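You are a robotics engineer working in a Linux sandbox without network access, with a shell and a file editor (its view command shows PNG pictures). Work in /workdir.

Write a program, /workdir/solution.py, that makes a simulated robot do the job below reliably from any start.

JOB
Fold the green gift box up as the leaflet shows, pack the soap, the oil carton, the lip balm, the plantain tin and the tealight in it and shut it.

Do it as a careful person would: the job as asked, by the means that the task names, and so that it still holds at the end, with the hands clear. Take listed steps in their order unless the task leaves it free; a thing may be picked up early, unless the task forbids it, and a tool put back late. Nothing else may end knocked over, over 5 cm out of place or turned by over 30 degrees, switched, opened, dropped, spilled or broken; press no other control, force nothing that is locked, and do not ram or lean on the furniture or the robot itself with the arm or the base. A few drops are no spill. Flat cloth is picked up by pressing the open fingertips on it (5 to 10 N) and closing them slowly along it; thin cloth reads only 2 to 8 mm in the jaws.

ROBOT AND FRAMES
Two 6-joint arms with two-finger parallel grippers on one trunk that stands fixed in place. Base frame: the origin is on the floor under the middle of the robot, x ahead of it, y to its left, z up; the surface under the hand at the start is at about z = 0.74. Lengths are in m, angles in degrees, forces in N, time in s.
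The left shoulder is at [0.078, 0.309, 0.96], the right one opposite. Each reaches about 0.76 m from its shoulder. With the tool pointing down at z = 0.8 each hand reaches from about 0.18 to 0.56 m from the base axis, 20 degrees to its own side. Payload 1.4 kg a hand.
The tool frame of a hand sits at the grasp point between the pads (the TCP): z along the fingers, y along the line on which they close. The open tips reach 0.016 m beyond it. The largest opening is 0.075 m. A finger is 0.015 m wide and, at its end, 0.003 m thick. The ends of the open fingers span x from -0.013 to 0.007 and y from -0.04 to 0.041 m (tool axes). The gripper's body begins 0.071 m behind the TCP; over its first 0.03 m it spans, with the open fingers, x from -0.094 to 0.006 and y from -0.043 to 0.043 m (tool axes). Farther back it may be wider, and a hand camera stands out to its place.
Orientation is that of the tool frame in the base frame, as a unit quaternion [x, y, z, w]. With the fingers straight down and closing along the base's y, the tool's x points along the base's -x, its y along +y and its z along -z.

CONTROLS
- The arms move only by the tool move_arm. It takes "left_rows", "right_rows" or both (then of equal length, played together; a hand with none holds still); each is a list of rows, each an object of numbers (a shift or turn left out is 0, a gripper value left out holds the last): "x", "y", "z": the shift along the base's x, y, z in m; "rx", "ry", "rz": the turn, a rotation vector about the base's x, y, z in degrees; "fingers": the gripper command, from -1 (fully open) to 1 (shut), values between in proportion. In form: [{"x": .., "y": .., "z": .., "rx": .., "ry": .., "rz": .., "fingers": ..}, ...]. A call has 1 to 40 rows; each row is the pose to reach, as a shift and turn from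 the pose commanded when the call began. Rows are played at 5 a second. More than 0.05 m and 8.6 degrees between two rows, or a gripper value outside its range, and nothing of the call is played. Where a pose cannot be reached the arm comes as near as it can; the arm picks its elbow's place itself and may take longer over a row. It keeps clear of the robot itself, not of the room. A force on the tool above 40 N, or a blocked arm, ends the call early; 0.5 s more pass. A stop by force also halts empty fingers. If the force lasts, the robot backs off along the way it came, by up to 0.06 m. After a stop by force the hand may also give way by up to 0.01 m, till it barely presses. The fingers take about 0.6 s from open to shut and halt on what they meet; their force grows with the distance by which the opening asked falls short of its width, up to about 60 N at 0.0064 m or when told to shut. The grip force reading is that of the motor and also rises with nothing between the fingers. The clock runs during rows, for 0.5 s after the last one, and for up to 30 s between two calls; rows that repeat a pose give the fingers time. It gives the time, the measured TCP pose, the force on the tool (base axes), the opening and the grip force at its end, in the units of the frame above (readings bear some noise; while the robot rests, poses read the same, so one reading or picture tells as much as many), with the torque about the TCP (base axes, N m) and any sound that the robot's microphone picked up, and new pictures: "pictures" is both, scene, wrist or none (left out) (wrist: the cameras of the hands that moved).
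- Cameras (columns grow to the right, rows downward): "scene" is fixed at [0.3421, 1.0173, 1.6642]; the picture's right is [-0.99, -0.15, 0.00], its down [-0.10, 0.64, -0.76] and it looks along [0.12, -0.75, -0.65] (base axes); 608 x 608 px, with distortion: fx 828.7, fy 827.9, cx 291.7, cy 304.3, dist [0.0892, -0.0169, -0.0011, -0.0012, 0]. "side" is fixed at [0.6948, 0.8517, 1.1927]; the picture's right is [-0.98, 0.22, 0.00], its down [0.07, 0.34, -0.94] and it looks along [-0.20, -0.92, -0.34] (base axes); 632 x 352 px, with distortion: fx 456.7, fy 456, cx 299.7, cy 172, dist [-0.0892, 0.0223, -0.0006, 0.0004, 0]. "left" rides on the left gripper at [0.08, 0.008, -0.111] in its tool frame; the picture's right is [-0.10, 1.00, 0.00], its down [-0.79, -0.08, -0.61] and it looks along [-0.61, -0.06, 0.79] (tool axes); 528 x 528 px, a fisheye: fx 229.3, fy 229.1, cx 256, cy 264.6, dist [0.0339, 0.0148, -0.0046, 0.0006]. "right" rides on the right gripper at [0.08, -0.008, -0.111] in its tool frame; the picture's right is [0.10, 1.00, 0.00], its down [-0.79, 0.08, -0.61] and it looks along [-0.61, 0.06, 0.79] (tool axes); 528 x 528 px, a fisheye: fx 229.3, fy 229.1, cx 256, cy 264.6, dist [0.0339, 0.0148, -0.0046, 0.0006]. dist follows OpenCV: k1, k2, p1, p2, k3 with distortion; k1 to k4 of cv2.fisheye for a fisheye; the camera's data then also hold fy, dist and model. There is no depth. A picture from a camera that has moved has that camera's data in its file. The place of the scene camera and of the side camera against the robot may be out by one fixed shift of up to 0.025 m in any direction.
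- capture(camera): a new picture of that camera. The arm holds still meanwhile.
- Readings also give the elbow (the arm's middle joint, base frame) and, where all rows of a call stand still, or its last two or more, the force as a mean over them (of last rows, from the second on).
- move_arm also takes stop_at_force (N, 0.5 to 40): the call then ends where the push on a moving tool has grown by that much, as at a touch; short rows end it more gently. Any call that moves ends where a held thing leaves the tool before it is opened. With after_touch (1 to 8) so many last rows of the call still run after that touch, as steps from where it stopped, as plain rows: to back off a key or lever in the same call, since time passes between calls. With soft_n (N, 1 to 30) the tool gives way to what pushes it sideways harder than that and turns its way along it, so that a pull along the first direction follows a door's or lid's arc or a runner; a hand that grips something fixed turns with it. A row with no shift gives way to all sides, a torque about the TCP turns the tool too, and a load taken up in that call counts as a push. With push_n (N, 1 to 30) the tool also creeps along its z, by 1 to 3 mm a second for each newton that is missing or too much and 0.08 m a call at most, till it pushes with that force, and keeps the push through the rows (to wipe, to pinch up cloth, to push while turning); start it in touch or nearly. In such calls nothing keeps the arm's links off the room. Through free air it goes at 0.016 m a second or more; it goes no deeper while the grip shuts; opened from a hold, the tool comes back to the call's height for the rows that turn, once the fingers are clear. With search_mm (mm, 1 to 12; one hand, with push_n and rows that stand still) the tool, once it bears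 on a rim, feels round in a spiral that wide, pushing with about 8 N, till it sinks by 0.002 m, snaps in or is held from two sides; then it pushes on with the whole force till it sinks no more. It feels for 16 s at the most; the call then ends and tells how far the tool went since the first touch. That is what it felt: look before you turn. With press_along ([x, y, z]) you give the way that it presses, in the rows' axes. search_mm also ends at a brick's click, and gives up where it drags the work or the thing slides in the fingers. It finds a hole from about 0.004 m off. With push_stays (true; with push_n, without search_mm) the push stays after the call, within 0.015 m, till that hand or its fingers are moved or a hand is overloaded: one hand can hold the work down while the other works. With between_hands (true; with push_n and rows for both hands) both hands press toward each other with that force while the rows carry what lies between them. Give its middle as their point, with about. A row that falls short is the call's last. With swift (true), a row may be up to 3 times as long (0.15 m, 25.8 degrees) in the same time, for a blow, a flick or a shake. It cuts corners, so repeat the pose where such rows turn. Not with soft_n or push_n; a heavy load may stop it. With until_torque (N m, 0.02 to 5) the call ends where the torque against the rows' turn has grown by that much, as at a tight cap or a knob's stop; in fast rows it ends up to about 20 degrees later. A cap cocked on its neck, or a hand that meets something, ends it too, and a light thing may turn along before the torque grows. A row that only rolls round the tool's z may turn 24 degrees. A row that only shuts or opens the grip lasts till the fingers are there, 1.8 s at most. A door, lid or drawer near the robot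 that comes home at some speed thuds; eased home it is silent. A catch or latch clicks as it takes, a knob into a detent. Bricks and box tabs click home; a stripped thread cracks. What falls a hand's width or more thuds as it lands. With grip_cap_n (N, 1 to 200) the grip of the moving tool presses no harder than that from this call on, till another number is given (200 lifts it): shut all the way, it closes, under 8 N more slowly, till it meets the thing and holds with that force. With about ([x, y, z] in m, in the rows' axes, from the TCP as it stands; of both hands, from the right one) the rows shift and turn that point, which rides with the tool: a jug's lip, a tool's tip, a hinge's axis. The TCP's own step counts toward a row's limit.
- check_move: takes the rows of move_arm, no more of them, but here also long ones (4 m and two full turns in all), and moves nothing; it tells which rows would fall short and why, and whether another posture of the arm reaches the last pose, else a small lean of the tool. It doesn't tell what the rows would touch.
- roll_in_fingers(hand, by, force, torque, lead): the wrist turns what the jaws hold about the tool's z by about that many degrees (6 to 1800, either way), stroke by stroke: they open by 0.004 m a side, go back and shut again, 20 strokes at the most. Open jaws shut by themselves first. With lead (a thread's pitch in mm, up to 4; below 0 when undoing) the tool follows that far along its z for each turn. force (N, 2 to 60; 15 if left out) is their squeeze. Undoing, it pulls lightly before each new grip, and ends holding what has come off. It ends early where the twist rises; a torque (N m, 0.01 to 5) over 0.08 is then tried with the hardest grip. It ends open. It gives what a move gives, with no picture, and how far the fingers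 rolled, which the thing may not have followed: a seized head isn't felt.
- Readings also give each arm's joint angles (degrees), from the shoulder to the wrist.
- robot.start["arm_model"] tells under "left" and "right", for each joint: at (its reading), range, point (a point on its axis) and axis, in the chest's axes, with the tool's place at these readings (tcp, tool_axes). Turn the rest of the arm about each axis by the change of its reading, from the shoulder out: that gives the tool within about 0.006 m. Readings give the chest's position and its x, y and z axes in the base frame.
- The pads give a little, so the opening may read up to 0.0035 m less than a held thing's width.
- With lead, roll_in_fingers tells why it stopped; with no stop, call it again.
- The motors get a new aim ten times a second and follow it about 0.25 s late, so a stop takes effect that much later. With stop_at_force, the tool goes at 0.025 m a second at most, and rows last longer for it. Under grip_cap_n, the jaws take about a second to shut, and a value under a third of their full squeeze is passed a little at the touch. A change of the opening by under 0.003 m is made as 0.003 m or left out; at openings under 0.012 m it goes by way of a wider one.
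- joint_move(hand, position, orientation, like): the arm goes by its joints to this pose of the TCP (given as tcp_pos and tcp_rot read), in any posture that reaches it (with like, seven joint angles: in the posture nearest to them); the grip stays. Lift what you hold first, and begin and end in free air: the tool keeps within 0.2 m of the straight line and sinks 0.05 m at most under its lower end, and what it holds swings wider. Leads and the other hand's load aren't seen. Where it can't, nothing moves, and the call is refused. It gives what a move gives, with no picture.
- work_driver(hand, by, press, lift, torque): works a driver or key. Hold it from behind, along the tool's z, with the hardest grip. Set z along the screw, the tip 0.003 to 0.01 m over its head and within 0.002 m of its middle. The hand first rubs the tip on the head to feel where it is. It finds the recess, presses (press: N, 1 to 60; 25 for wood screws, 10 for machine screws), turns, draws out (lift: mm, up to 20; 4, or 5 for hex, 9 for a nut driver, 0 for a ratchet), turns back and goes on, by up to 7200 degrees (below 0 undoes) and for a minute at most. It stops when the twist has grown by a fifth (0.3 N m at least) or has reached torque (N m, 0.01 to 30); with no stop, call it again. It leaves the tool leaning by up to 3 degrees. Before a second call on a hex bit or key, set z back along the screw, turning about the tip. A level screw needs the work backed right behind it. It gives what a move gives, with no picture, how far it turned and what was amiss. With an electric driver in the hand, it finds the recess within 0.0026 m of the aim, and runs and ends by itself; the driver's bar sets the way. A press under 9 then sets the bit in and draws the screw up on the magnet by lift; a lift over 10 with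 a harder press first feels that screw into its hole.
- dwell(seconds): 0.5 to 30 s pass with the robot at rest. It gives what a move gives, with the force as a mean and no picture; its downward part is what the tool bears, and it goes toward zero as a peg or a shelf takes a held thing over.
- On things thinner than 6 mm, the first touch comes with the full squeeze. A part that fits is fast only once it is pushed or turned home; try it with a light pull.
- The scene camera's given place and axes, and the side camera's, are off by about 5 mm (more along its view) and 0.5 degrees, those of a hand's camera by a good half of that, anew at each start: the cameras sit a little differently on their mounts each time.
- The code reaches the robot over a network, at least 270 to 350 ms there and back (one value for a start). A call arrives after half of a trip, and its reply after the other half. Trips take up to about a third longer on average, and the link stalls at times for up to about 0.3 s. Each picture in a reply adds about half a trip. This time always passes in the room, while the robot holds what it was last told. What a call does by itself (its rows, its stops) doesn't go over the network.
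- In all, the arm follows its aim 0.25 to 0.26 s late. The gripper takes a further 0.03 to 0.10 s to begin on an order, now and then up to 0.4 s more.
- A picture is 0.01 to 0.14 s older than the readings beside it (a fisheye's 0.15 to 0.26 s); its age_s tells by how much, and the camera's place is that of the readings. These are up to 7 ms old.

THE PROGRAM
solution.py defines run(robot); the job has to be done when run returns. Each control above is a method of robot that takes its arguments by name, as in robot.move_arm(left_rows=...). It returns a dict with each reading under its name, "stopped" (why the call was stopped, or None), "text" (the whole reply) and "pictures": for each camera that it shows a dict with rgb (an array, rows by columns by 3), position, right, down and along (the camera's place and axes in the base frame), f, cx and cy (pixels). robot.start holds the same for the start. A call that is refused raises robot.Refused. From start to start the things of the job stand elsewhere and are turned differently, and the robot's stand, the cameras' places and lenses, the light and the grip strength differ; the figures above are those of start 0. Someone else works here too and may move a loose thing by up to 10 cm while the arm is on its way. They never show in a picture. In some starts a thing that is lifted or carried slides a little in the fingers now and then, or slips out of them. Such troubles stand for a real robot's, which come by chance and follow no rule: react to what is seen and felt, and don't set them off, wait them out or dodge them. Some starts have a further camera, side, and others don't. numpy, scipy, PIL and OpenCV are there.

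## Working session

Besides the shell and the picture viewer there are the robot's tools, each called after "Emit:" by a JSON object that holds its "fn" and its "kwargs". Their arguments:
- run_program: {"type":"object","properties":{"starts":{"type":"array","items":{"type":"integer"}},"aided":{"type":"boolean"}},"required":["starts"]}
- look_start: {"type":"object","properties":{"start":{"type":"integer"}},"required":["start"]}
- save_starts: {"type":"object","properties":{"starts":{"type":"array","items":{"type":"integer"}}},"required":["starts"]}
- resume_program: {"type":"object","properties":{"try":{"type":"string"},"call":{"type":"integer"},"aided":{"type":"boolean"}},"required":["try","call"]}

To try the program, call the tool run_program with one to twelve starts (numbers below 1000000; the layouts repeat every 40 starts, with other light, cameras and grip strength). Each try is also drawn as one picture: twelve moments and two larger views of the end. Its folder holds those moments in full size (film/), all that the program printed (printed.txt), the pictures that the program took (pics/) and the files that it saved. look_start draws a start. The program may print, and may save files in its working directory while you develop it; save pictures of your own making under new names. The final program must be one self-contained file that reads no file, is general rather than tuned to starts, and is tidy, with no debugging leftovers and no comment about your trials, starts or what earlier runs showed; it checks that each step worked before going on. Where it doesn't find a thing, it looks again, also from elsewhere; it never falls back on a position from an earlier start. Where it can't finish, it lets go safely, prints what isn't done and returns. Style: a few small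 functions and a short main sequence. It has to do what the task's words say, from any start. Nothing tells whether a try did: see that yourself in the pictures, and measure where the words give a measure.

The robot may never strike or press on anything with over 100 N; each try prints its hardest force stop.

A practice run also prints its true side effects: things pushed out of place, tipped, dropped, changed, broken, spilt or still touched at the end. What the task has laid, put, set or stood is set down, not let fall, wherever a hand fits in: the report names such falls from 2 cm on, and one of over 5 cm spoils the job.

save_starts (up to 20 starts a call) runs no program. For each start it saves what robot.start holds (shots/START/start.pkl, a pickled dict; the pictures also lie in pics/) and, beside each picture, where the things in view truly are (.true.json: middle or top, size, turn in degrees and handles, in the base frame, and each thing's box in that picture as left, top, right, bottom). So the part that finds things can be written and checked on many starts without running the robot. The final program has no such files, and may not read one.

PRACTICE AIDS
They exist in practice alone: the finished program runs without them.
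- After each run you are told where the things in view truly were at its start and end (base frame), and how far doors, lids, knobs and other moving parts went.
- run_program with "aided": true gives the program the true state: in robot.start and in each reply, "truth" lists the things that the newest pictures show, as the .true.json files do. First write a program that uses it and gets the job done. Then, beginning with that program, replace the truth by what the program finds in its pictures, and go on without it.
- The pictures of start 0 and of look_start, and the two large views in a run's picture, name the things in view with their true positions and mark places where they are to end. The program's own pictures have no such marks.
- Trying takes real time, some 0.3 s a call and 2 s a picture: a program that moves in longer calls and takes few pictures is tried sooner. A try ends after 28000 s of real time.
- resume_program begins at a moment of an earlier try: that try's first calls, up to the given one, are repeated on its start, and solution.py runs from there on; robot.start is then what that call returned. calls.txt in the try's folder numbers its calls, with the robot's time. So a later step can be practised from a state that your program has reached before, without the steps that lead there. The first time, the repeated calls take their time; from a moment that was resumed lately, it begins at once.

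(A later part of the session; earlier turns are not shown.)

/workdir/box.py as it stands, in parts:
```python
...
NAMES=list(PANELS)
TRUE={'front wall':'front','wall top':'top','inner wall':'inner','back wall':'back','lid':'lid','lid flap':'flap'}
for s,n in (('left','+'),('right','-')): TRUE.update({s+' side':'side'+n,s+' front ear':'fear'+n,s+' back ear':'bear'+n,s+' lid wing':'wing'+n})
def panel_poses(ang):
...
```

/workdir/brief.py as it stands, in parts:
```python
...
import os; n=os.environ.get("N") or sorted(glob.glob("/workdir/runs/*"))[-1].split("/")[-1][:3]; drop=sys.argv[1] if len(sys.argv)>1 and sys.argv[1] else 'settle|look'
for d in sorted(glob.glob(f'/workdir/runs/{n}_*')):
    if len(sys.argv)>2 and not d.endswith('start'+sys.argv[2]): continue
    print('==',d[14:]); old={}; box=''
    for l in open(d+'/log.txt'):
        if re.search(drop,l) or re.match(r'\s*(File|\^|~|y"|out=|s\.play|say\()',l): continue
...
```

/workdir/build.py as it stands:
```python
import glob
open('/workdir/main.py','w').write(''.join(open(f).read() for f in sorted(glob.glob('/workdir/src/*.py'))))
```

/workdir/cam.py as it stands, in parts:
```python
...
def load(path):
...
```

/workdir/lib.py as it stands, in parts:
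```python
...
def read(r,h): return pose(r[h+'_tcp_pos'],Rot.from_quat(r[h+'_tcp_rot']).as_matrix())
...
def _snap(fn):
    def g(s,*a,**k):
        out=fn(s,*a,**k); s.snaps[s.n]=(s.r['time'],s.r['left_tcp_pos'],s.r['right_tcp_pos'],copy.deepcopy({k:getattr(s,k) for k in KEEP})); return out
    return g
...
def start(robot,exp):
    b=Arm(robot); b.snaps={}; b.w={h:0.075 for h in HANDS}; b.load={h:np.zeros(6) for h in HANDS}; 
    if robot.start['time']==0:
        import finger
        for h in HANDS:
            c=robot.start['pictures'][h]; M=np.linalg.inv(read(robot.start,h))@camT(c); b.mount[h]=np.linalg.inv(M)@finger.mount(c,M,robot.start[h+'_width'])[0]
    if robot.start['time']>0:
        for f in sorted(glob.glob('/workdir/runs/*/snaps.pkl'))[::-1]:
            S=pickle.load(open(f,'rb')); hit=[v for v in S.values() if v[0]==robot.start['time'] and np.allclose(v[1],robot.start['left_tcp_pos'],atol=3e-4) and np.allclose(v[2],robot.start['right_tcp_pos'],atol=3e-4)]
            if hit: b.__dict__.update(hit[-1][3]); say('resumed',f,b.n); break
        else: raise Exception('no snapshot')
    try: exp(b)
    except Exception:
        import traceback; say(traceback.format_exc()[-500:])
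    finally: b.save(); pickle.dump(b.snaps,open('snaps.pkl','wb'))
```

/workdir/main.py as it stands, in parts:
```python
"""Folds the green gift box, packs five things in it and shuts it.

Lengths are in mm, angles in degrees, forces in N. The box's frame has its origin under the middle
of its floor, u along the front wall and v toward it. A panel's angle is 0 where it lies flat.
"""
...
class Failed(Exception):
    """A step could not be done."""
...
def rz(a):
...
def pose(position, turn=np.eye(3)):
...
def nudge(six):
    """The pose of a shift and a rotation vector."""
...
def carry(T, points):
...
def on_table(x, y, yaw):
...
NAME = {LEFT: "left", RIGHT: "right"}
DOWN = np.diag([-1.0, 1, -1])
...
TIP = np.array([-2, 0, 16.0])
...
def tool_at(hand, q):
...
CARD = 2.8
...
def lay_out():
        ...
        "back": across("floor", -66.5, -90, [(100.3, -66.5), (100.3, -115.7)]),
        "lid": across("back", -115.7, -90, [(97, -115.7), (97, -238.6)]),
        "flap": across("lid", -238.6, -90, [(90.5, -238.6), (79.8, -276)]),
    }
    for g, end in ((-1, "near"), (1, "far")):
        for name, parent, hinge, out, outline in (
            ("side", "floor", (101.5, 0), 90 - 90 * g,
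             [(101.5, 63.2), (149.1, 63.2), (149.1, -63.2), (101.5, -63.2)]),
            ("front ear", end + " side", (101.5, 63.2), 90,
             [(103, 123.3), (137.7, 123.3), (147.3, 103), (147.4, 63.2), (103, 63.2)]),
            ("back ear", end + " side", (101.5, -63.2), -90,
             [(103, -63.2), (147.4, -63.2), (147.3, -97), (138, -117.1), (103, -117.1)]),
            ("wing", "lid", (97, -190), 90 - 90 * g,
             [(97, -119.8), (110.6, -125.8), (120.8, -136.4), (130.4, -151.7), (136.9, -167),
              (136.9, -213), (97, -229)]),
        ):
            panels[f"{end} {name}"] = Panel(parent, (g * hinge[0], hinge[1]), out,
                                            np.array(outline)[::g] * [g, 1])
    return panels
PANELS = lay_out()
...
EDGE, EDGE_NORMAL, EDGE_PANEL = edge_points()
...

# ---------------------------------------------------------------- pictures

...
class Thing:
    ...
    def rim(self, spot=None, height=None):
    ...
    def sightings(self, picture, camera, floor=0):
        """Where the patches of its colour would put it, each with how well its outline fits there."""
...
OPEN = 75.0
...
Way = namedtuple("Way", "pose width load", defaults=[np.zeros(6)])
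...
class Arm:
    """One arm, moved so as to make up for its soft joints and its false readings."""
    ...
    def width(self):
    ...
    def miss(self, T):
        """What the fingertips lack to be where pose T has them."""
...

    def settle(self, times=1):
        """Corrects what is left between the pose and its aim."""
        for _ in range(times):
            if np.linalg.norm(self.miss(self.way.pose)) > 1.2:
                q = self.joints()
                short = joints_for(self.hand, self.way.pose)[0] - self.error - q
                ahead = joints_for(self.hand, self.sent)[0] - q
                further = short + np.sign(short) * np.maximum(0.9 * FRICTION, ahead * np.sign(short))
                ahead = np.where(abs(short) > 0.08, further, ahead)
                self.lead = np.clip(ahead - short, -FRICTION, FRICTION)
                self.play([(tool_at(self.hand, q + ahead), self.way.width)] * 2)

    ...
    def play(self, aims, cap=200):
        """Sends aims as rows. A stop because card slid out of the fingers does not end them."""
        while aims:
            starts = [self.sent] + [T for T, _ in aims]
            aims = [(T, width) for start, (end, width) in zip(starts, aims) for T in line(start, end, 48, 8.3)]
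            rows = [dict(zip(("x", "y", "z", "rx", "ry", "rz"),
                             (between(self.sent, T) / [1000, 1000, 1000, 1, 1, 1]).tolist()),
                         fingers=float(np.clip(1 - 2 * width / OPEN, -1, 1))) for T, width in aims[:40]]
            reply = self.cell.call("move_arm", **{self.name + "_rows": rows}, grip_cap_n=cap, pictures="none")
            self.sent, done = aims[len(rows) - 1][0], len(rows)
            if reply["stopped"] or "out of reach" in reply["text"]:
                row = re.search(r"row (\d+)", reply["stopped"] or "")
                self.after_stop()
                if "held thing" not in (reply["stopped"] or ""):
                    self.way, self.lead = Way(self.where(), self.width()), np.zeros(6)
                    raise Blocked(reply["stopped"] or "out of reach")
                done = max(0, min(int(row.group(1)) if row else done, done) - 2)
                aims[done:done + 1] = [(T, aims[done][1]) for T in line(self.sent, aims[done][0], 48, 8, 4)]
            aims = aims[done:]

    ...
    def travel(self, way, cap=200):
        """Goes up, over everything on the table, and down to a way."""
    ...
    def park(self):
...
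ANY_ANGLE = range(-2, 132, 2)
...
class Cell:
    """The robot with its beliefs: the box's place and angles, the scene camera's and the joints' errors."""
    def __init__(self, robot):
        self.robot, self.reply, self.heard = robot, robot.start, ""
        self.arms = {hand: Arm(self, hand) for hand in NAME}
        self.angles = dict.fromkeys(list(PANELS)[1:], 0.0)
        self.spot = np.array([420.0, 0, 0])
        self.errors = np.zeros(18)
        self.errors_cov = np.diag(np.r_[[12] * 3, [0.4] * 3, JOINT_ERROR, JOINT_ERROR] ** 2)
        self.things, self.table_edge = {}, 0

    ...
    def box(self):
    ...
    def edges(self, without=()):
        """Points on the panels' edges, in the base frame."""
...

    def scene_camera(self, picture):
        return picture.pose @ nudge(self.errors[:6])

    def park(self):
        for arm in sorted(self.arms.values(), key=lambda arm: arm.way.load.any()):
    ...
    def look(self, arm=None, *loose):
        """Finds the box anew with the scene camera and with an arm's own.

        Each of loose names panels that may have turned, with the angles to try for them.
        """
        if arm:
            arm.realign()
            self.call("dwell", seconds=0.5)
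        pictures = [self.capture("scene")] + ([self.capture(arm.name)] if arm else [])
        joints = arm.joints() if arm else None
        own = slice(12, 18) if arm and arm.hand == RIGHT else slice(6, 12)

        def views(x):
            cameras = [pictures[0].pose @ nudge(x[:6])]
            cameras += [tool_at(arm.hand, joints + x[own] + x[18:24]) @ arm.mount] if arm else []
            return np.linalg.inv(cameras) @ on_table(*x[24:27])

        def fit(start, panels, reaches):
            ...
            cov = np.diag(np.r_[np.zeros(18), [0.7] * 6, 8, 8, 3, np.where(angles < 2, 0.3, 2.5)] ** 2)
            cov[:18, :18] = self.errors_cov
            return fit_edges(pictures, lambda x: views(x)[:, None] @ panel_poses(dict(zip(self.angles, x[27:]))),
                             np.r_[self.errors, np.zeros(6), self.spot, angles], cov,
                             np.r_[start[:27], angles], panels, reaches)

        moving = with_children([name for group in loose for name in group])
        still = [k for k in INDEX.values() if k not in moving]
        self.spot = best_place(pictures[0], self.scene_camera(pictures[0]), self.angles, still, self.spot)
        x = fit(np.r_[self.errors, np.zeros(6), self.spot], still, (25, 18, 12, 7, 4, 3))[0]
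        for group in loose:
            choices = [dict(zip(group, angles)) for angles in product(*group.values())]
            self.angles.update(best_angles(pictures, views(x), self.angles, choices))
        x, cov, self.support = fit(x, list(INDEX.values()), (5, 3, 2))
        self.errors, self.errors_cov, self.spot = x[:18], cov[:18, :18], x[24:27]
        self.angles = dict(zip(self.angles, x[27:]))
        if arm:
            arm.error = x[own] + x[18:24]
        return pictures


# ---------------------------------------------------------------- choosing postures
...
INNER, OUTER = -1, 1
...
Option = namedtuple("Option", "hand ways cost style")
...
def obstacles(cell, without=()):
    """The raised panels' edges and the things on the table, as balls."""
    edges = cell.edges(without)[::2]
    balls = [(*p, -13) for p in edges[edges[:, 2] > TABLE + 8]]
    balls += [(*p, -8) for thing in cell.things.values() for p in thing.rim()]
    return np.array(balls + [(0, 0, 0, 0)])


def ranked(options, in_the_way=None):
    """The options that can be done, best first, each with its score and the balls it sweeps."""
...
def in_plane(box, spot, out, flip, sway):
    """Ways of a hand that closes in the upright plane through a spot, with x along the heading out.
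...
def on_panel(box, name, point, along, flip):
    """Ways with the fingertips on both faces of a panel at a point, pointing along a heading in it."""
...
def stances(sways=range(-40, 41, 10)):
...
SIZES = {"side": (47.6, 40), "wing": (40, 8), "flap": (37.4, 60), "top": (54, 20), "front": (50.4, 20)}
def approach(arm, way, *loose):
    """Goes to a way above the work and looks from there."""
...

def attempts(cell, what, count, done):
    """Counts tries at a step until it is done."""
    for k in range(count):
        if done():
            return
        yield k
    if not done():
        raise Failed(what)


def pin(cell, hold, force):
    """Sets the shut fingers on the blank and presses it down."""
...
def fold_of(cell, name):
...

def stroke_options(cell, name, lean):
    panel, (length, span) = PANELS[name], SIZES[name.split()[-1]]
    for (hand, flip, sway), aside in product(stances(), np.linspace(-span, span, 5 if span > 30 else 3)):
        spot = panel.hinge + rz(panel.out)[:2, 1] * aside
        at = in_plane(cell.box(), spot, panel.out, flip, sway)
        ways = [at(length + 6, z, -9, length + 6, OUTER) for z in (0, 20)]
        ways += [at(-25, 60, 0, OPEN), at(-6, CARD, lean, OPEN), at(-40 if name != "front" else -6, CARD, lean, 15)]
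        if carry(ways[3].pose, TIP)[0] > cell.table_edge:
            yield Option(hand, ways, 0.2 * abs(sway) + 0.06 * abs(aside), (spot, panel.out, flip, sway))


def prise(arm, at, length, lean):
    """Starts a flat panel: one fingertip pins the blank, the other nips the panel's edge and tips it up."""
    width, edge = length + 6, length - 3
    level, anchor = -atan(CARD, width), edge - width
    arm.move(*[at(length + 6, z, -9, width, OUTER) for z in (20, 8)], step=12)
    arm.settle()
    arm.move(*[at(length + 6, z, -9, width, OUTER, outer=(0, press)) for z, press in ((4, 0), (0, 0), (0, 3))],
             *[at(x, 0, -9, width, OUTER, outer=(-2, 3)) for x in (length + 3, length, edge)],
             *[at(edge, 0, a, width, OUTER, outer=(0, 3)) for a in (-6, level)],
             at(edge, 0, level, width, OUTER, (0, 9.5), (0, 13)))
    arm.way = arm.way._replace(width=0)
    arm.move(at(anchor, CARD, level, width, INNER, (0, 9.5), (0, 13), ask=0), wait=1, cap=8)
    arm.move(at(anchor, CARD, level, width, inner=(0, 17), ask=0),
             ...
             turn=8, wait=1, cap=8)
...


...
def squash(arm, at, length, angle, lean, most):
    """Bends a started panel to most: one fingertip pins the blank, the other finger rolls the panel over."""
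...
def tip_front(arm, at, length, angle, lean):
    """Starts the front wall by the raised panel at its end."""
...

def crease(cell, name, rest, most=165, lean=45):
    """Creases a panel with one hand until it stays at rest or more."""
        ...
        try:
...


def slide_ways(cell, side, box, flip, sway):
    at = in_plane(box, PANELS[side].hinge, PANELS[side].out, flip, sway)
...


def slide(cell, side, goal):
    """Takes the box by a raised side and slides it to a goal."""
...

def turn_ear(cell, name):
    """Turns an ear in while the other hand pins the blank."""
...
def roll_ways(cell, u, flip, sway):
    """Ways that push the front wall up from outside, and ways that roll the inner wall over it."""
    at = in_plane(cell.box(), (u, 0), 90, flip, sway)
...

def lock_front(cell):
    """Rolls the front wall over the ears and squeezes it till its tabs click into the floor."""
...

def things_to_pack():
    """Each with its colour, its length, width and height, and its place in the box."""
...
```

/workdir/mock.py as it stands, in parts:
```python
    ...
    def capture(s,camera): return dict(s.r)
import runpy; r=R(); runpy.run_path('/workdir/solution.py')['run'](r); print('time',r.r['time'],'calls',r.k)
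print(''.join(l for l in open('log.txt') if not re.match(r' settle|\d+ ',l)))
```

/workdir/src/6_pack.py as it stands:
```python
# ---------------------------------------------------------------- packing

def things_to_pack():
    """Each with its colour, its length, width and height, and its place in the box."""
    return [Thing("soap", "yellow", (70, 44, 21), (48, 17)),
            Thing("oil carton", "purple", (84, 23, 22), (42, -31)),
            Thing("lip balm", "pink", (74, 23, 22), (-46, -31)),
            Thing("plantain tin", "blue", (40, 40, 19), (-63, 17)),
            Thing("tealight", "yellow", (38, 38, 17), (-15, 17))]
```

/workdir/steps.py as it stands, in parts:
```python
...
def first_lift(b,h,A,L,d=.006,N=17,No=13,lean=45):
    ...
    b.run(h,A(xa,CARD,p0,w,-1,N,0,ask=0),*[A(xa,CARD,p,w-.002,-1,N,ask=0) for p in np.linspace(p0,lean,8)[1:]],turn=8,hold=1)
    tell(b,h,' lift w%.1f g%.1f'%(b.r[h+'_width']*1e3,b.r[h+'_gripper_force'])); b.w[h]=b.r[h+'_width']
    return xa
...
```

```bash
cd /workdir && python3 - <<'EOF'
s=open('src/3_arms.py').read()
s=s.replace('''        if arm:
            arm.error = x[own] + x[18:24]
        return pictures
''','''        if arm:
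            arm.error = x[own] + x[18:24]
        return list(zip(pictures, cameras(x)))
''').replace('''        def views(x):
            cameras = [pictures[0].pose @ nudge(x[:6])]
            cameras += [tool_at(arm.hand, joints + x[own] + x[18:24]) @ arm.mount] if arm else []
            return np.linalg.inv(cameras) @ on_table(*x[24:27])
''','''        def cameras(x):
            own_camera = [tool_at(arm.hand, joints + x[own] + x[18:24]) @ arm.mount] if arm else []
            return [pictures[0].pose @ nudge(x[:6]), *own_camera]

        def views(x):
            return np.linalg.inv(cameras(x)) @ on_table(*x[24:27])
''').replace('''        Each of loose names panels that may have turned, with the angles to try for them.
''','''        Each of loose names panels that may have turned, with the angles to try for them.
        Returns the pictures, each with its camera's true pose.
''').replace('''    def scene_camera(self, picture):
        return picture.pose @ nudge(self.errors[:6])

''','').replace("self.scene_camera(pictures[0])","cameras(self.errors.tolist() + [0] * 6)[0]")
s=s.replace("cameras(self.errors.tolist() + [0] * 6)[0]","pictures[0].pose @ nudge(self.errors[:6])")
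s=s.replace("self.things, self.table_edge = {}, 0","self.things, self.table_edge = [], 0")
open('src/3_arms.py','w').write(s)
s=open('src/4_plan.py').read()
s=s.replace("balls += [(*p, -8) for thing in cell.things.values() for p in thing.rim()]","balls += [(*p, -4) for thing in cell.things if thing.name not in without for p in thing.rim()]")
s=s.replace("edges = cell.edges(without)[::2]","edges = cell.edges([name for name in without if name in PANELS])[::2]")
open('src/4_plan.py','w').write(s)
s=open('src/5_fold.py').read()
a=s.index('def stroke_options'); b=s.index('def prise')
s=s[:a]+'''def is_flat(cell, name):
    return name != "front" and fold_of(cell, name) < 9


def strokes(cell, name, lean):
    """The stances for the next stroke at a panel, best first."""
    panel, (length, span), options = PANELS[name], SIZES[name.split()[-1]], []
    for (hand, flip, sway), aside in product(stances(), np.linspace(-span, span, 5 if span > 30 else 3)):
        spot = panel.hinge + rz(panel.out)[:2, 1] * aside
        at = in_plane(cell.box(), spot, panel.out, flip, sway)
        if is_flat(cell, name):
            ways = [at(-6, CARD, 45, OPEN), *[at(length + 6, z, -9, length + 6, OUTER) for z in (0, 20)]]
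        else:
            inset = 6 if name == "front" else 0.7 * length
            ways = [at(-inset, CARD, lean, OPEN), at(-inset, CARD, lean, 15), at(-inset, CARD, 0, OPEN)]
        if carry(ways[0].pose, TIP)[0] > cell.table_edge:
            options.append(Option(hand, ways + [at(-25, 65, 0, OPEN)], 0.2 * abs(sway) + 0.06 * abs(aside),
                                  (tuple(spot), panel.out, flip, sway)))
    return ranked(options, obstacles(cell, [name]))


'''+s[b:]
a=s.index('def crease'); b=s.index('def slide_ways')
s=s[:a]+'''def stroke(arm, name, at, lean, most):
    """Bends a panel further, lets go and looks how it stays."""
    cell, length = arm.cell, SIZES[name.split()[-1]][0]
    try:
        if name == "front":
            anchor, lean = tip_front(arm, at, length, fold_of(cell, "top") + fold_of(cell, name), lean)
        elif is_flat(cell, name):
            anchor, lean = prise(arm, at, length, 45)
        else:
            anchor, lean = squash(arm, at, length, fold_of(cell, name), lean, most)
        arm.move(at(anchor, CARD, lean, OPEN, inner=(0, 12)), at(anchor, CARD, lean - 8, OPEN, inner=(0, 4)),
                 at(anchor, 8, 0.45 * lean, OPEN), at(anchor, 20, 0.2 * lean, OPEN), turn=8)
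    except Blocked:
        arm.move(arm.way._replace(width=OPEN))
    arm.move(at(-5 if name == "front" else -25, length + 20, 0, OPEN), turn=8)
    cell.look(arm, {name: ANY_ANGLE})


def crease(cell, name, rest, most=165, lean=45):
    """Creases a panel with one hand until it stays at rest or more; a stance that fails thrice is changed."""
    used = []
    for _ in attempts(cell, f"the {name} is not creased", 16, lambda: fold_of(cell, name) >= rest):
        found = strokes(cell, name, lean)
        if not found:
            raise Failed(f"the {name} is out of reach")
        keys = [(is_flat(cell, name), option.hand, option.style) for _, option, _ in found]
        key = keys[np.argmax([score - 5 * (used.count(key) // 3) for (score, _, _), key in zip(found, keys)])]
        flat, hand, style = key
        if not used or used[-1][1:] != key[1:]:
            cell.arms[-hand].park()
            approach(cell.arms[hand], in_plane(cell.box(), *style)(-25, 70, 0, OPEN))
        stroke(cell.arms[hand], name, in_plane(cell.box(), *style), lean,
               min(165, most + 8 * sum(not was_flat for was_flat, _, _ in used)))
        used.append(key)


'''+s[b:]
s=s.replace("def attempts(cell, what","def attempts(what").replace("attempts(cell, ","attempts(")
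s+='''def lead_ways(cell, flip, sway):
    """The ways to pinch the flap, to raise the lid and the back wall by it, and to let it go."""
    grasp = on_panel(cell.box(), "flap", (0, -263), 90 + sway, flip)

    def at(back, width=0, away=0):
        return grasp({**cell.angles, "back": back, "lid": back / 8}, width, away)

    return ([at(0, 30, 45), at(0, 30), at(0, 12), at(0)], [at(a) for a in range(8, 58, 8)],
            [at(45), at(35), at(26), at(26, 25), at(26, 25, 45)])


def raise_back(cell):
    """Raises the back wall, with the lid on it, while the other hand pins the floor."""
    for _ in attempts("the back wall is not up", 3, lambda: cell.angles["back"] + cell.angles["lid"] >= 22):
        cell.park()
        options = [Option(hand, [down[0], down[1], *swing[2::2]], 0.3 * abs(sway), (flip, sway))
                   for hand, flip, sway in stances(range(-20, 21, 10))
                   for down, swing, _ in [lead_ways(cell, flip, sway)]]
        _, work, hold = best_pair(cell, options, list(product((-40, 0, 40), (-10, 10))))
        if not work:
            raise Failed("the flap is out of reach")
        arm = cell.arms[work.hand]
        pin(cell, hold, 18)
        approach(arm, lead_ways(cell, *work.style)[0][0])
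        down, swing, up = lead_ways(cell, *work.style)
        arm.move(*down[1:], step=12, wait=1, cap=15)
        arm.move(*swing, step=15, wait=6, cap=15)
        arm.move(*up, step=15)
        cell.look(arm, {"back": range(0, 61, 4), "lid": range(-8, 41, 4)}, {"flap": ANY_ANGLE})
    cell.park()


'''
open('src/5_fold.py','w').write(s)
EOF
cat >> src/6_pack.py <<'EOF'
def notice(thing, views, floor=0):
    """Updates a thing's place from the best of some pictures, if one shows it. Near hand cameras count most."""
    seen = [(fit - picture.fisheye * (np.linalg.norm(camera[:2, 3] - spot[:2]) / 1200 - 0.2), fit, spot)
            for picture, camera in views for fit, spot in thing.sightings(picture, camera, floor)]
    seen = [entry for entry in seen if min(entry[:2]) > 0.6]
    if seen:
        thing.spot = max(seen, key=lambda entry: entry[0])[2]
    return bool(seen)


def search(cell, things):
    """Looks for things, from more places if need be."""
    for x, y in ((280, 450), (380, 300), (420, 480), (360, 120)):
        cell.park()
        views = []
        for hand, arm in cell.arms.items():
            arm.travel(Way(pose([x, -y * hand, 960], rz(-30 * hand) @ DOWN), OPEN))
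            views += cell.look(arm)
            arm.park()
        things = [thing for thing in things if not notice(thing, views)]
        if not things:
            return
    raise Failed(f"the {things[0].name} is nowhere to be seen")


def grip_at(spot, sway):
    """Ways that have the pads round a thing at a spot, some height above it."""
    at = in_plane(on_table(*spot), (0, 0), 90, -1, sway)
    return lambda height, width: Way(at(0, 11 + height, 0, width, 0).pose @ pose([0, 0, 8]), width)


def best_grip(cell, thing, goal):
    """The hand, the turn of the grip on the thing and the tool's sway that suit both its place and its goal."""
    turns = range(0, 360, 20) if thing.round else (0, 180)
    options = [Option(hand, [grip_at(spot, sway)(height, thing.width + room_) for height in (0, 70)
                             for spot, room_ in ((thing.spot + [0, 0, turn], 20), (goal, 8))],
                      0.3 * abs(sway) + 0.03 * abs((thing.spot[2] + turn - goal[2] + 180) % 360 - 180), (turn, sway))
               for hand, turn, sway in product(NAME, turns, range(-30, 31, 10))]
    found = ranked(options, obstacles(cell, [thing.name])) or ranked(options)
    return found[0][1] if found else None


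def holding(arm, thing):
    return abs(arm.width() - thing.width + 1) < 5


def take(cell, thing, goal):
    """Picks a thing up. Returns the arm and the tool's sway."""
    for _ in range(6):
        option, planned = best_grip(cell, thing, goal), thing.spot
        if not option:
            raise Failed(f"the {thing.name} is out of reach")
        arm, (turn, sway), wide = cell.arms[option.hand], option.style, thing.width + 20
        cell.arms[-arm.hand].park()
        arm.travel(grip_at(planned + [0, 0, turn], sway)(65, OPEN))
        if not notice(thing, cell.look(arm)[1:]):
            search(cell, [thing])
            continue
        turned = 0 if thing.round else (thing.spot[2] - planned[2] + 90) % 180 - 90
        if np.linalg.norm((thing.spot - planned)[:2]) > 20 or abs(turned) > 15:
            continue
        at = grip_at([*thing.spot[:2], planned[2] + turn + turned], sway)
        arm.move(at(50, wide), at(28, wide), step=12)
        arm.settle()
        arm.move(at(0, wide), step=8)
        arm.settle()
        arm.move(at(0, thing.width), at(0, 0), wait=2, cap=GRIP)
        arm.move(at(30, 0), step=10, cap=GRIP)
        if holding(arm, thing):
            return arm, sway
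        arm.move(at(0, 0), at(0, wide), at(40, wide), step=10, cap=GRIP)
    raise Failed(f"the {thing.name} cannot be picked up")


def bring(cell, thing, goal, floor):
    """Carries a thing to the spot that goal gives, sets it down and looks where it is."""
    arm, sway = take(cell, thing, goal())
    arm.travel(grip_at(goal(), sway)(70, 0), cap=GRIP)
    cell.look(arm)
    at, wide = grip_at(goal(), sway), thing.width + 9
    if holding(arm, thing):
        arm.move(at(floor + 28, 0), step=12, cap=GRIP)
        arm.settle(2, cap=GRIP)
        arm.move(at(floor - 1, 0), step=6, wait=1, cap=GRIP)
        arm.settle(cap=GRIP)
        arm.move(at(floor - 1, wide), at(floor + 26, wide), at(70, wide), step=10, cap=GRIP)
    arm.move(at(70, OPEN))
    if not notice(thing, cell.look(arm)[1:], floor):
        search(cell, [thing])


def distance(A, B):
    return np.linalg.norm(A[:, None, :2] - B[:, :2], axis=2).min()


def clear_way(cell, stations):
    """Sets aside the things that the blank would meet on its way through some spots."""
    def in_the_way(thing, spot, margin):
        return distance(thing.rim(spot), swept) < margin - 25 or distance(thing.rim(spot), stays) < margin

    route = [cell.spot, *stations]
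    swept = np.vstack([carry(on_table(*spot), EDGE) for a, b in zip(route, route[1:]) for spot in np.linspace(a, b, 6)])
    stays = np.vstack([carry(on_table(*spot), EDGE) for spot in stations])
    ys = [thing.spot[1] for thing in cell.things]
    grid = np.mgrid[cell.table_edge + 60:550:15, min(ys) - 60:max(ys) + 30:15].reshape(2, -1).T
    for thing in sorted(cell.things, key=lambda thing: -abs(thing.spot[1])):
        for _ in attempts(f"the {thing.name} is in the way", 3, lambda: not in_the_way(thing, thing.spot, 28)):
            others = np.vstack([other.rim() for other in cell.things if other is not thing])
            spots = (np.array([x, y, yaw]) for x, y in sorted(grid, key=lambda p: np.hypot(*(p - thing.spot[:2])))
                     for yaw in (thing.spot[2], 0))
            free = next((spot for spot in spots if not in_the_way(thing, spot, 42)
                         and distance(thing.rim(spot), others) > 28 and best_grip(cell, thing, spot)), None)
            if free is None:
                break
            bring(cell, thing, lambda: free, 0)


def is_packed(cell, thing):
    u, v, _ = carry(np.linalg.inv(cell.box()), thing.rim()).T
    return abs(u).max() < 99 and -66 < v.min() and v.max() < 56


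def pack(cell, thing):
    def slot():
        return np.array([*carry(cell.box(), [*thing.slot, 0])[:2], cell.spot[2]])

    for _ in attempts(f"the {thing.name} is not in the box", 4, lambda: is_packed(cell, thing)):
        bring(cell, thing, slot, CARD)
    cell.things.remove(thing)


EOF
python3 - <<'EOF'
s=open('/workdir/src/6_pack.py').read()
s=s.replace('def things_to_pack','GRIP = 15\n\n\ndef things_to_pack',1)
open('/workdir/src/6_pack.py','w').write(s)
s=open('/workdir/src/3_arms.py').read()
s=s.replace("def settle(self, times=1):","def settle(self, times=1, cap=200):").replace("self.way.width)] * 2)","self.way.width)] * 2, cap)")
open('/workdir/src/3_arms.py','w').write(s)
EOF
cat > src/7_main.py <<'EOF'
# ---------------------------------------------------------------- shutting

def shut(cell):
    pass


# ---------------------------------------------------------------- the job

def survey(cell):
    """Finds the blank and the things, and from them how far the table surely reaches."""
    cell.park()
    for _ in range(2):
        cell.look()
    things = things_to_pack()
    search(cell, things)
    cell.things = things
    cell.table_edge = min(cell.edges()[:, 0].min() + 12, *(thing.spot[0] - 25 for thing in things))


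def stations(cell):
    """Where the box has to lie for its near side, for its ears, and in the end, wholly on the table."""
    return [np.array([max(x, cell.table_edge + least), 0, 0]) for x, least in ((420, 105), (370, 25), (400, 108))]


def raise_sides(cell):
    for_near_side, for_ears, _ = stations(cell)
    found = strokes(cell, "near side", 45)
    if cell.spot[0] < 400 and (not found or found[0][0] < 8):
        crease(cell, "far side", 74)
        slide(cell, "far side", for_near_side)
    crease(cell, "near side", 74)
    slide(cell, "near side", for_ears)
    crease(cell, "far side", 74)


def turn_ears(cell):
    for name in ("far front ear", "near front ear", "far back ear", "near back ear"):
        turn_ear(cell, name)


def fold_front(cell):
    crease(cell, "top", 76, lean=55)
    crease(cell, "front", 17, lean=55)
    lock_front(cell)


def fold_lid(cell):
    crease(cell, "far wing", 82)
    slide(cell, "near side", stations(cell)[2])
    crease(cell, "near wing", 82)
    crease(cell, "flap", 52, most=108)
    raise_back(cell)


def run(robot):
    cell = Cell(robot)
    survey(cell)
    clear_way(cell, stations(cell))
    raise_sides(cell)
    turn_ears(cell)
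    fold_front(cell)
    fold_lid(cell)
    for thing in list(cell.things):
        pack(cell, thing)
    shut(cell)
EOF
python3 build.py
cat > dev.py <<'EOF'
"""development hooks round main.py: log, snapshots"""
import main as M, numpy as np, sys, pickle, glob, copy, traceback, time, cv2
np.set_printoptions(precision=1,suppress=True,linewidth=220)
TRUE={'front wall':'front','wall top':'top','inner wall':'inner','back wall':'back','lid':'lid','lid flap':'flap'}
for s,n in (('left','far'),('right','near')): TRUE.update({s+' side':n+' side',s+' front ear':n+' front ear',s+' back ear':n+' back ear',s+' lid wing':n+' wing'})
SHORT={n:(''.join(w[0] for w in n.split()) if ' ' in n else n) for n in TRUE.values()}
class G: n=0; ang={}; box=np.zeros(3); tilt=0; things={}; shown={}; sbox=np.zeros(3); snaps={}; looks=[]; t0=time.time()
def say(*a): open('log.txt','a').write(' '.join(str(x) for x in a)+'\n')
def I(v): return '('+' '.join('%.0f'%x for x in v)+')'
def truth(r):
    for t in r.get('truth',[]):
        n=t['name'].replace('green gift box','').strip()
        if n in TRUE and 'now' in t: G.ang[TRUE[n]]=t['now']
        elif n=='': G.box=np.array([t['centre'][0]*1e3,t['centre'][1]*1e3,t['yaw']%360-180]); G.tilt=t['tilt']
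        elif 'centre' in t: G.things[n]=t
def where():
    f=sys._getframe(2); out=[]
    while f:
        if f.f_code.co_filename.endswith(('main.py','solution.py','exp.py')) and f.f_code.co_name not in ('play','call','capture','run'): out.append(f.f_code.co_name)
        f=f.f_back
    return '<'.join(out[:2])
def changes():
    o=''
    if (abs(G.box-G.sbox)>[1.5,1.5,.8]).any(): o+=' box'+I(G.box); G.sbox=G.box
    if G.tilt>1: o+=' tilt%.0f'%G.tilt
    for k,v in G.ang.items():
        if abs(v-G.shown.get(k,0))>2: o+=' %s=%.0f'%(SHORT[k],v); G.shown[k]=v
    return o
_call=M.Cell.call
def call(c,control,**a):
    r=_call(c,control,**a); G.n+=1; truth(r)
    if control=='move_arm':
        arm=c.arms[M.LEFT if 'left_rows' in a else M.RIGHT]; tip=M.carry(np.linalg.inv(c.box())@arm.where(),M.TIP)
        ex=' '.join(l for l in r['text'].split('\n') if l.startswith('heard'))+(' STOP '+r['stopped'][:45] if r['stopped'] else '')+(' REACH '+r['text'][r['text'].index('out of reach')-60:][:160] if 'out of reach' in r['text'] else '')
        say('m',G.n,'t%d'%r['time'],where(),arm.name[0],I(tip),'e'+I(arm.miss(arm.way.pose)),'w%.0f'%arm.width(),'g%.0f'%r[arm.name+'_gripper_force'],changes(),ex)
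    return r
M.Cell.call=call
def state(c):
    d={k:v for k,v in c.__dict__.items() if k not in ('robot','reply','arms')}
    return copy.deepcopy((d,{h:{k:v for k,v in a.__dict__.items() if k!='cell'} for h,a in c.arms.items()}))
def snap(c): G.snaps[G.n]=(c.reply['time'],c.reply['left_tcp_pos'],c.reply['right_tcp_pos'],state(c))
_look=M.Cell.look
def look(c,arm=None,*loose):
    before=state(c); out=_look(c,arm,*loose); inv=np.linalg.inv
    G.looks.append(dict(n=G.n,before=before,hand=arm and arm.hand,loose=loose,reply={k:v for k,v in c.reply.items() if k not in ('pictures','truth')},ang=dict(G.ang),box=G.box,cams=[G.cams[k] for k in ['scene']+([arm.name] if arm else [])]))
    bad=' '.join('%s:%.0f/%.0f'%(SHORT[k],v,G.ang[k]) for k,v in c.angles.items() if k in G.ang and abs(v-G.ang[k])>3.5)
    say('L',G.n,where(),arm.name[0] if arm else '-',c.support,'d'+str(c.spot-G.box) if G.ang else I(c.spot),'err',arm.error if arm else '','BAD '+bad if bad else '',changes(),
        '' if G.ang else ' '.join('%s~%.0f'%(SHORT[k],c.angles[k]) for g in loose for k in g)); return out
M.Cell.look=look
_cap=M.Cell.capture; G.cams={}; G.npic=0
def capture(c,camera):
    p=_cap(c,camera); G.npic+=1; G.cams[camera]=({k:v for k,v in c.reply['pictures'][camera].items() if k!='rgb'},camera,G.npic); return p
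M.Cell.capture=capture
_move=M.Arm.move
def move(a,*w,**k): _move(a,*w,**k); snap(a.cell)
M.Arm.move=move
def step(name):
    f=getattr(M,name)
    def g(c,*a,**k):
        say('>',name,*[getattr(x,'name',x) for x in a if not callable(x)][:1]); out=f(c,*a,**k); c.call('dwell',seconds=.5); snap(c)
        say('S',G.n,'t%d'%c.reply['time'],name,*[getattr(x,'name',x) for x in a][:1],'box'+I(G.box if G.ang else c.spot),' '.join('%s=%.0f'%(SHORT[k],v) for k,v in (G.ang or c.angles).items() if abs(v)>2)); return out
    setattr(M,name,g)
for n in ('survey','clear_way','crease','slide','turn_ear','lock_front','raise_back','pack','shut'): step(n)
_notice=M.notice
def notice(t,views,floor=0):
    ok=_notice(t,views,floor); tr=G.things.get(t.name)
    say('N',t.name,ok,I(t.spot) if ok else '','true'+I([*np.array(tr['centre'])*1e3,(tr['yaw'])%180-90,tr['tilt']]) if tr else ''); return ok
M.notice=notice
_pair=M.best_pair
def best_pair(*a):
    s,w,h=_pair(*a); say('P',round(s) if w else None,w and (w.hand,np.round(w.style).tolist(),h.style[0])); return s,w,h
M.best_pair=best_pair
_stroke=M.stroke
def stroke(arm,name,at,lean,most):
    a=M.fold_of(arm.cell,name); _stroke(arm,name,at,lean,most); R=at(0,0,0,0).pose
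    say('K',name,arm.name[0],'sway%.0f'%np.degrees(np.arccos(-R[2,2]+1e-9 if R[2,2]>0 else min(1,-R[2,2]))),'%.0f->%.0f'%(a,M.fold_of(arm.cell,name)))
M.stroke=stroke
def start(robot,fresh,resumed=None):
    truth(robot.start)
    try:
        if robot.start['time']==0: fresh(robot)
        else:
            for f in sorted(glob.glob('/workdir/runs/*/cell.pkl'))[::-1]:
                hit=[(n,v) for n,v in pickle.load(open(f,'rb')).items() if v[0]==robot.start['time'] and np.allclose([v[1],v[2]],[robot.start['left_tcp_pos'],robot.start['right_tcp_pos']],atol=3e-4)]
                if hit: break
            else: raise Exception('no snapshot')
            G.n,(_,_,_,(d,arms))=hit[-1]; c=M.Cell.__new__(M.Cell); c.__dict__.update(d,robot=robot,reply=robot.start,arms={})
            for h,a in arms.items(): c.arms[h]=M.Arm.__new__(M.Arm); c.arms[h].__dict__.update(a,cell=c)
            say('resumed',f,G.n); resumed(c)
    except Exception: say('X',traceback.format_exc()[-420:].replace('\n','|'))
    finally: pickle.dump(G.snaps,open('cell.pkl','wb')); pickle.dump(G.looks,open('looks.pkl','wb')); say('wall',round(time.time()-G.t0))
EOF
cat > solution.py <<'EOF'
import sys; sys.path.insert(0,'/workdir')
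import dev, main as M
def fresh(robot):
    cell=M.Cell(robot); M.survey(cell); M.clear_way(cell,M.stations(cell)); M.raise_sides(cell)
def run(robot): dev.start(robot,fresh)
EOF
cat > lg.py <<'EOF'
"""lg.py REGEX [starts] [from-to]: lines of the newest run's logs"""
import sys,glob,re,os
n=os.environ.get("N") or sorted(glob.glob("/workdir/runs/*"))[-1].split("/")[-1][:3]
for d in sorted(glob.glob(f'/workdir/runs/{n}_*')):
    if len(sys.argv)>2 and sys.argv[2] and d.split('start')[-1] not in sys.argv[2].split(','): continue
    print('==',d[14:]); a,b=map(int,sys.argv[3].split('-')) if len(sys.argv)>3 else (0,9999); k=0
    for l in open(d+'/log.txt'):
        m=re.match(r'[mLS] (\d+)',l); k=int(m.group(1)) if m else k
        if re.search(sys.argv[1],l) and a<=k<=b: print(re.sub(r'\s+',' ',l).replace('[ ','[').replace(' ]',']')[:int(os.environ.get('W',170))])
EOF
python3 -c "import dev"
```

```text
(no output)
```

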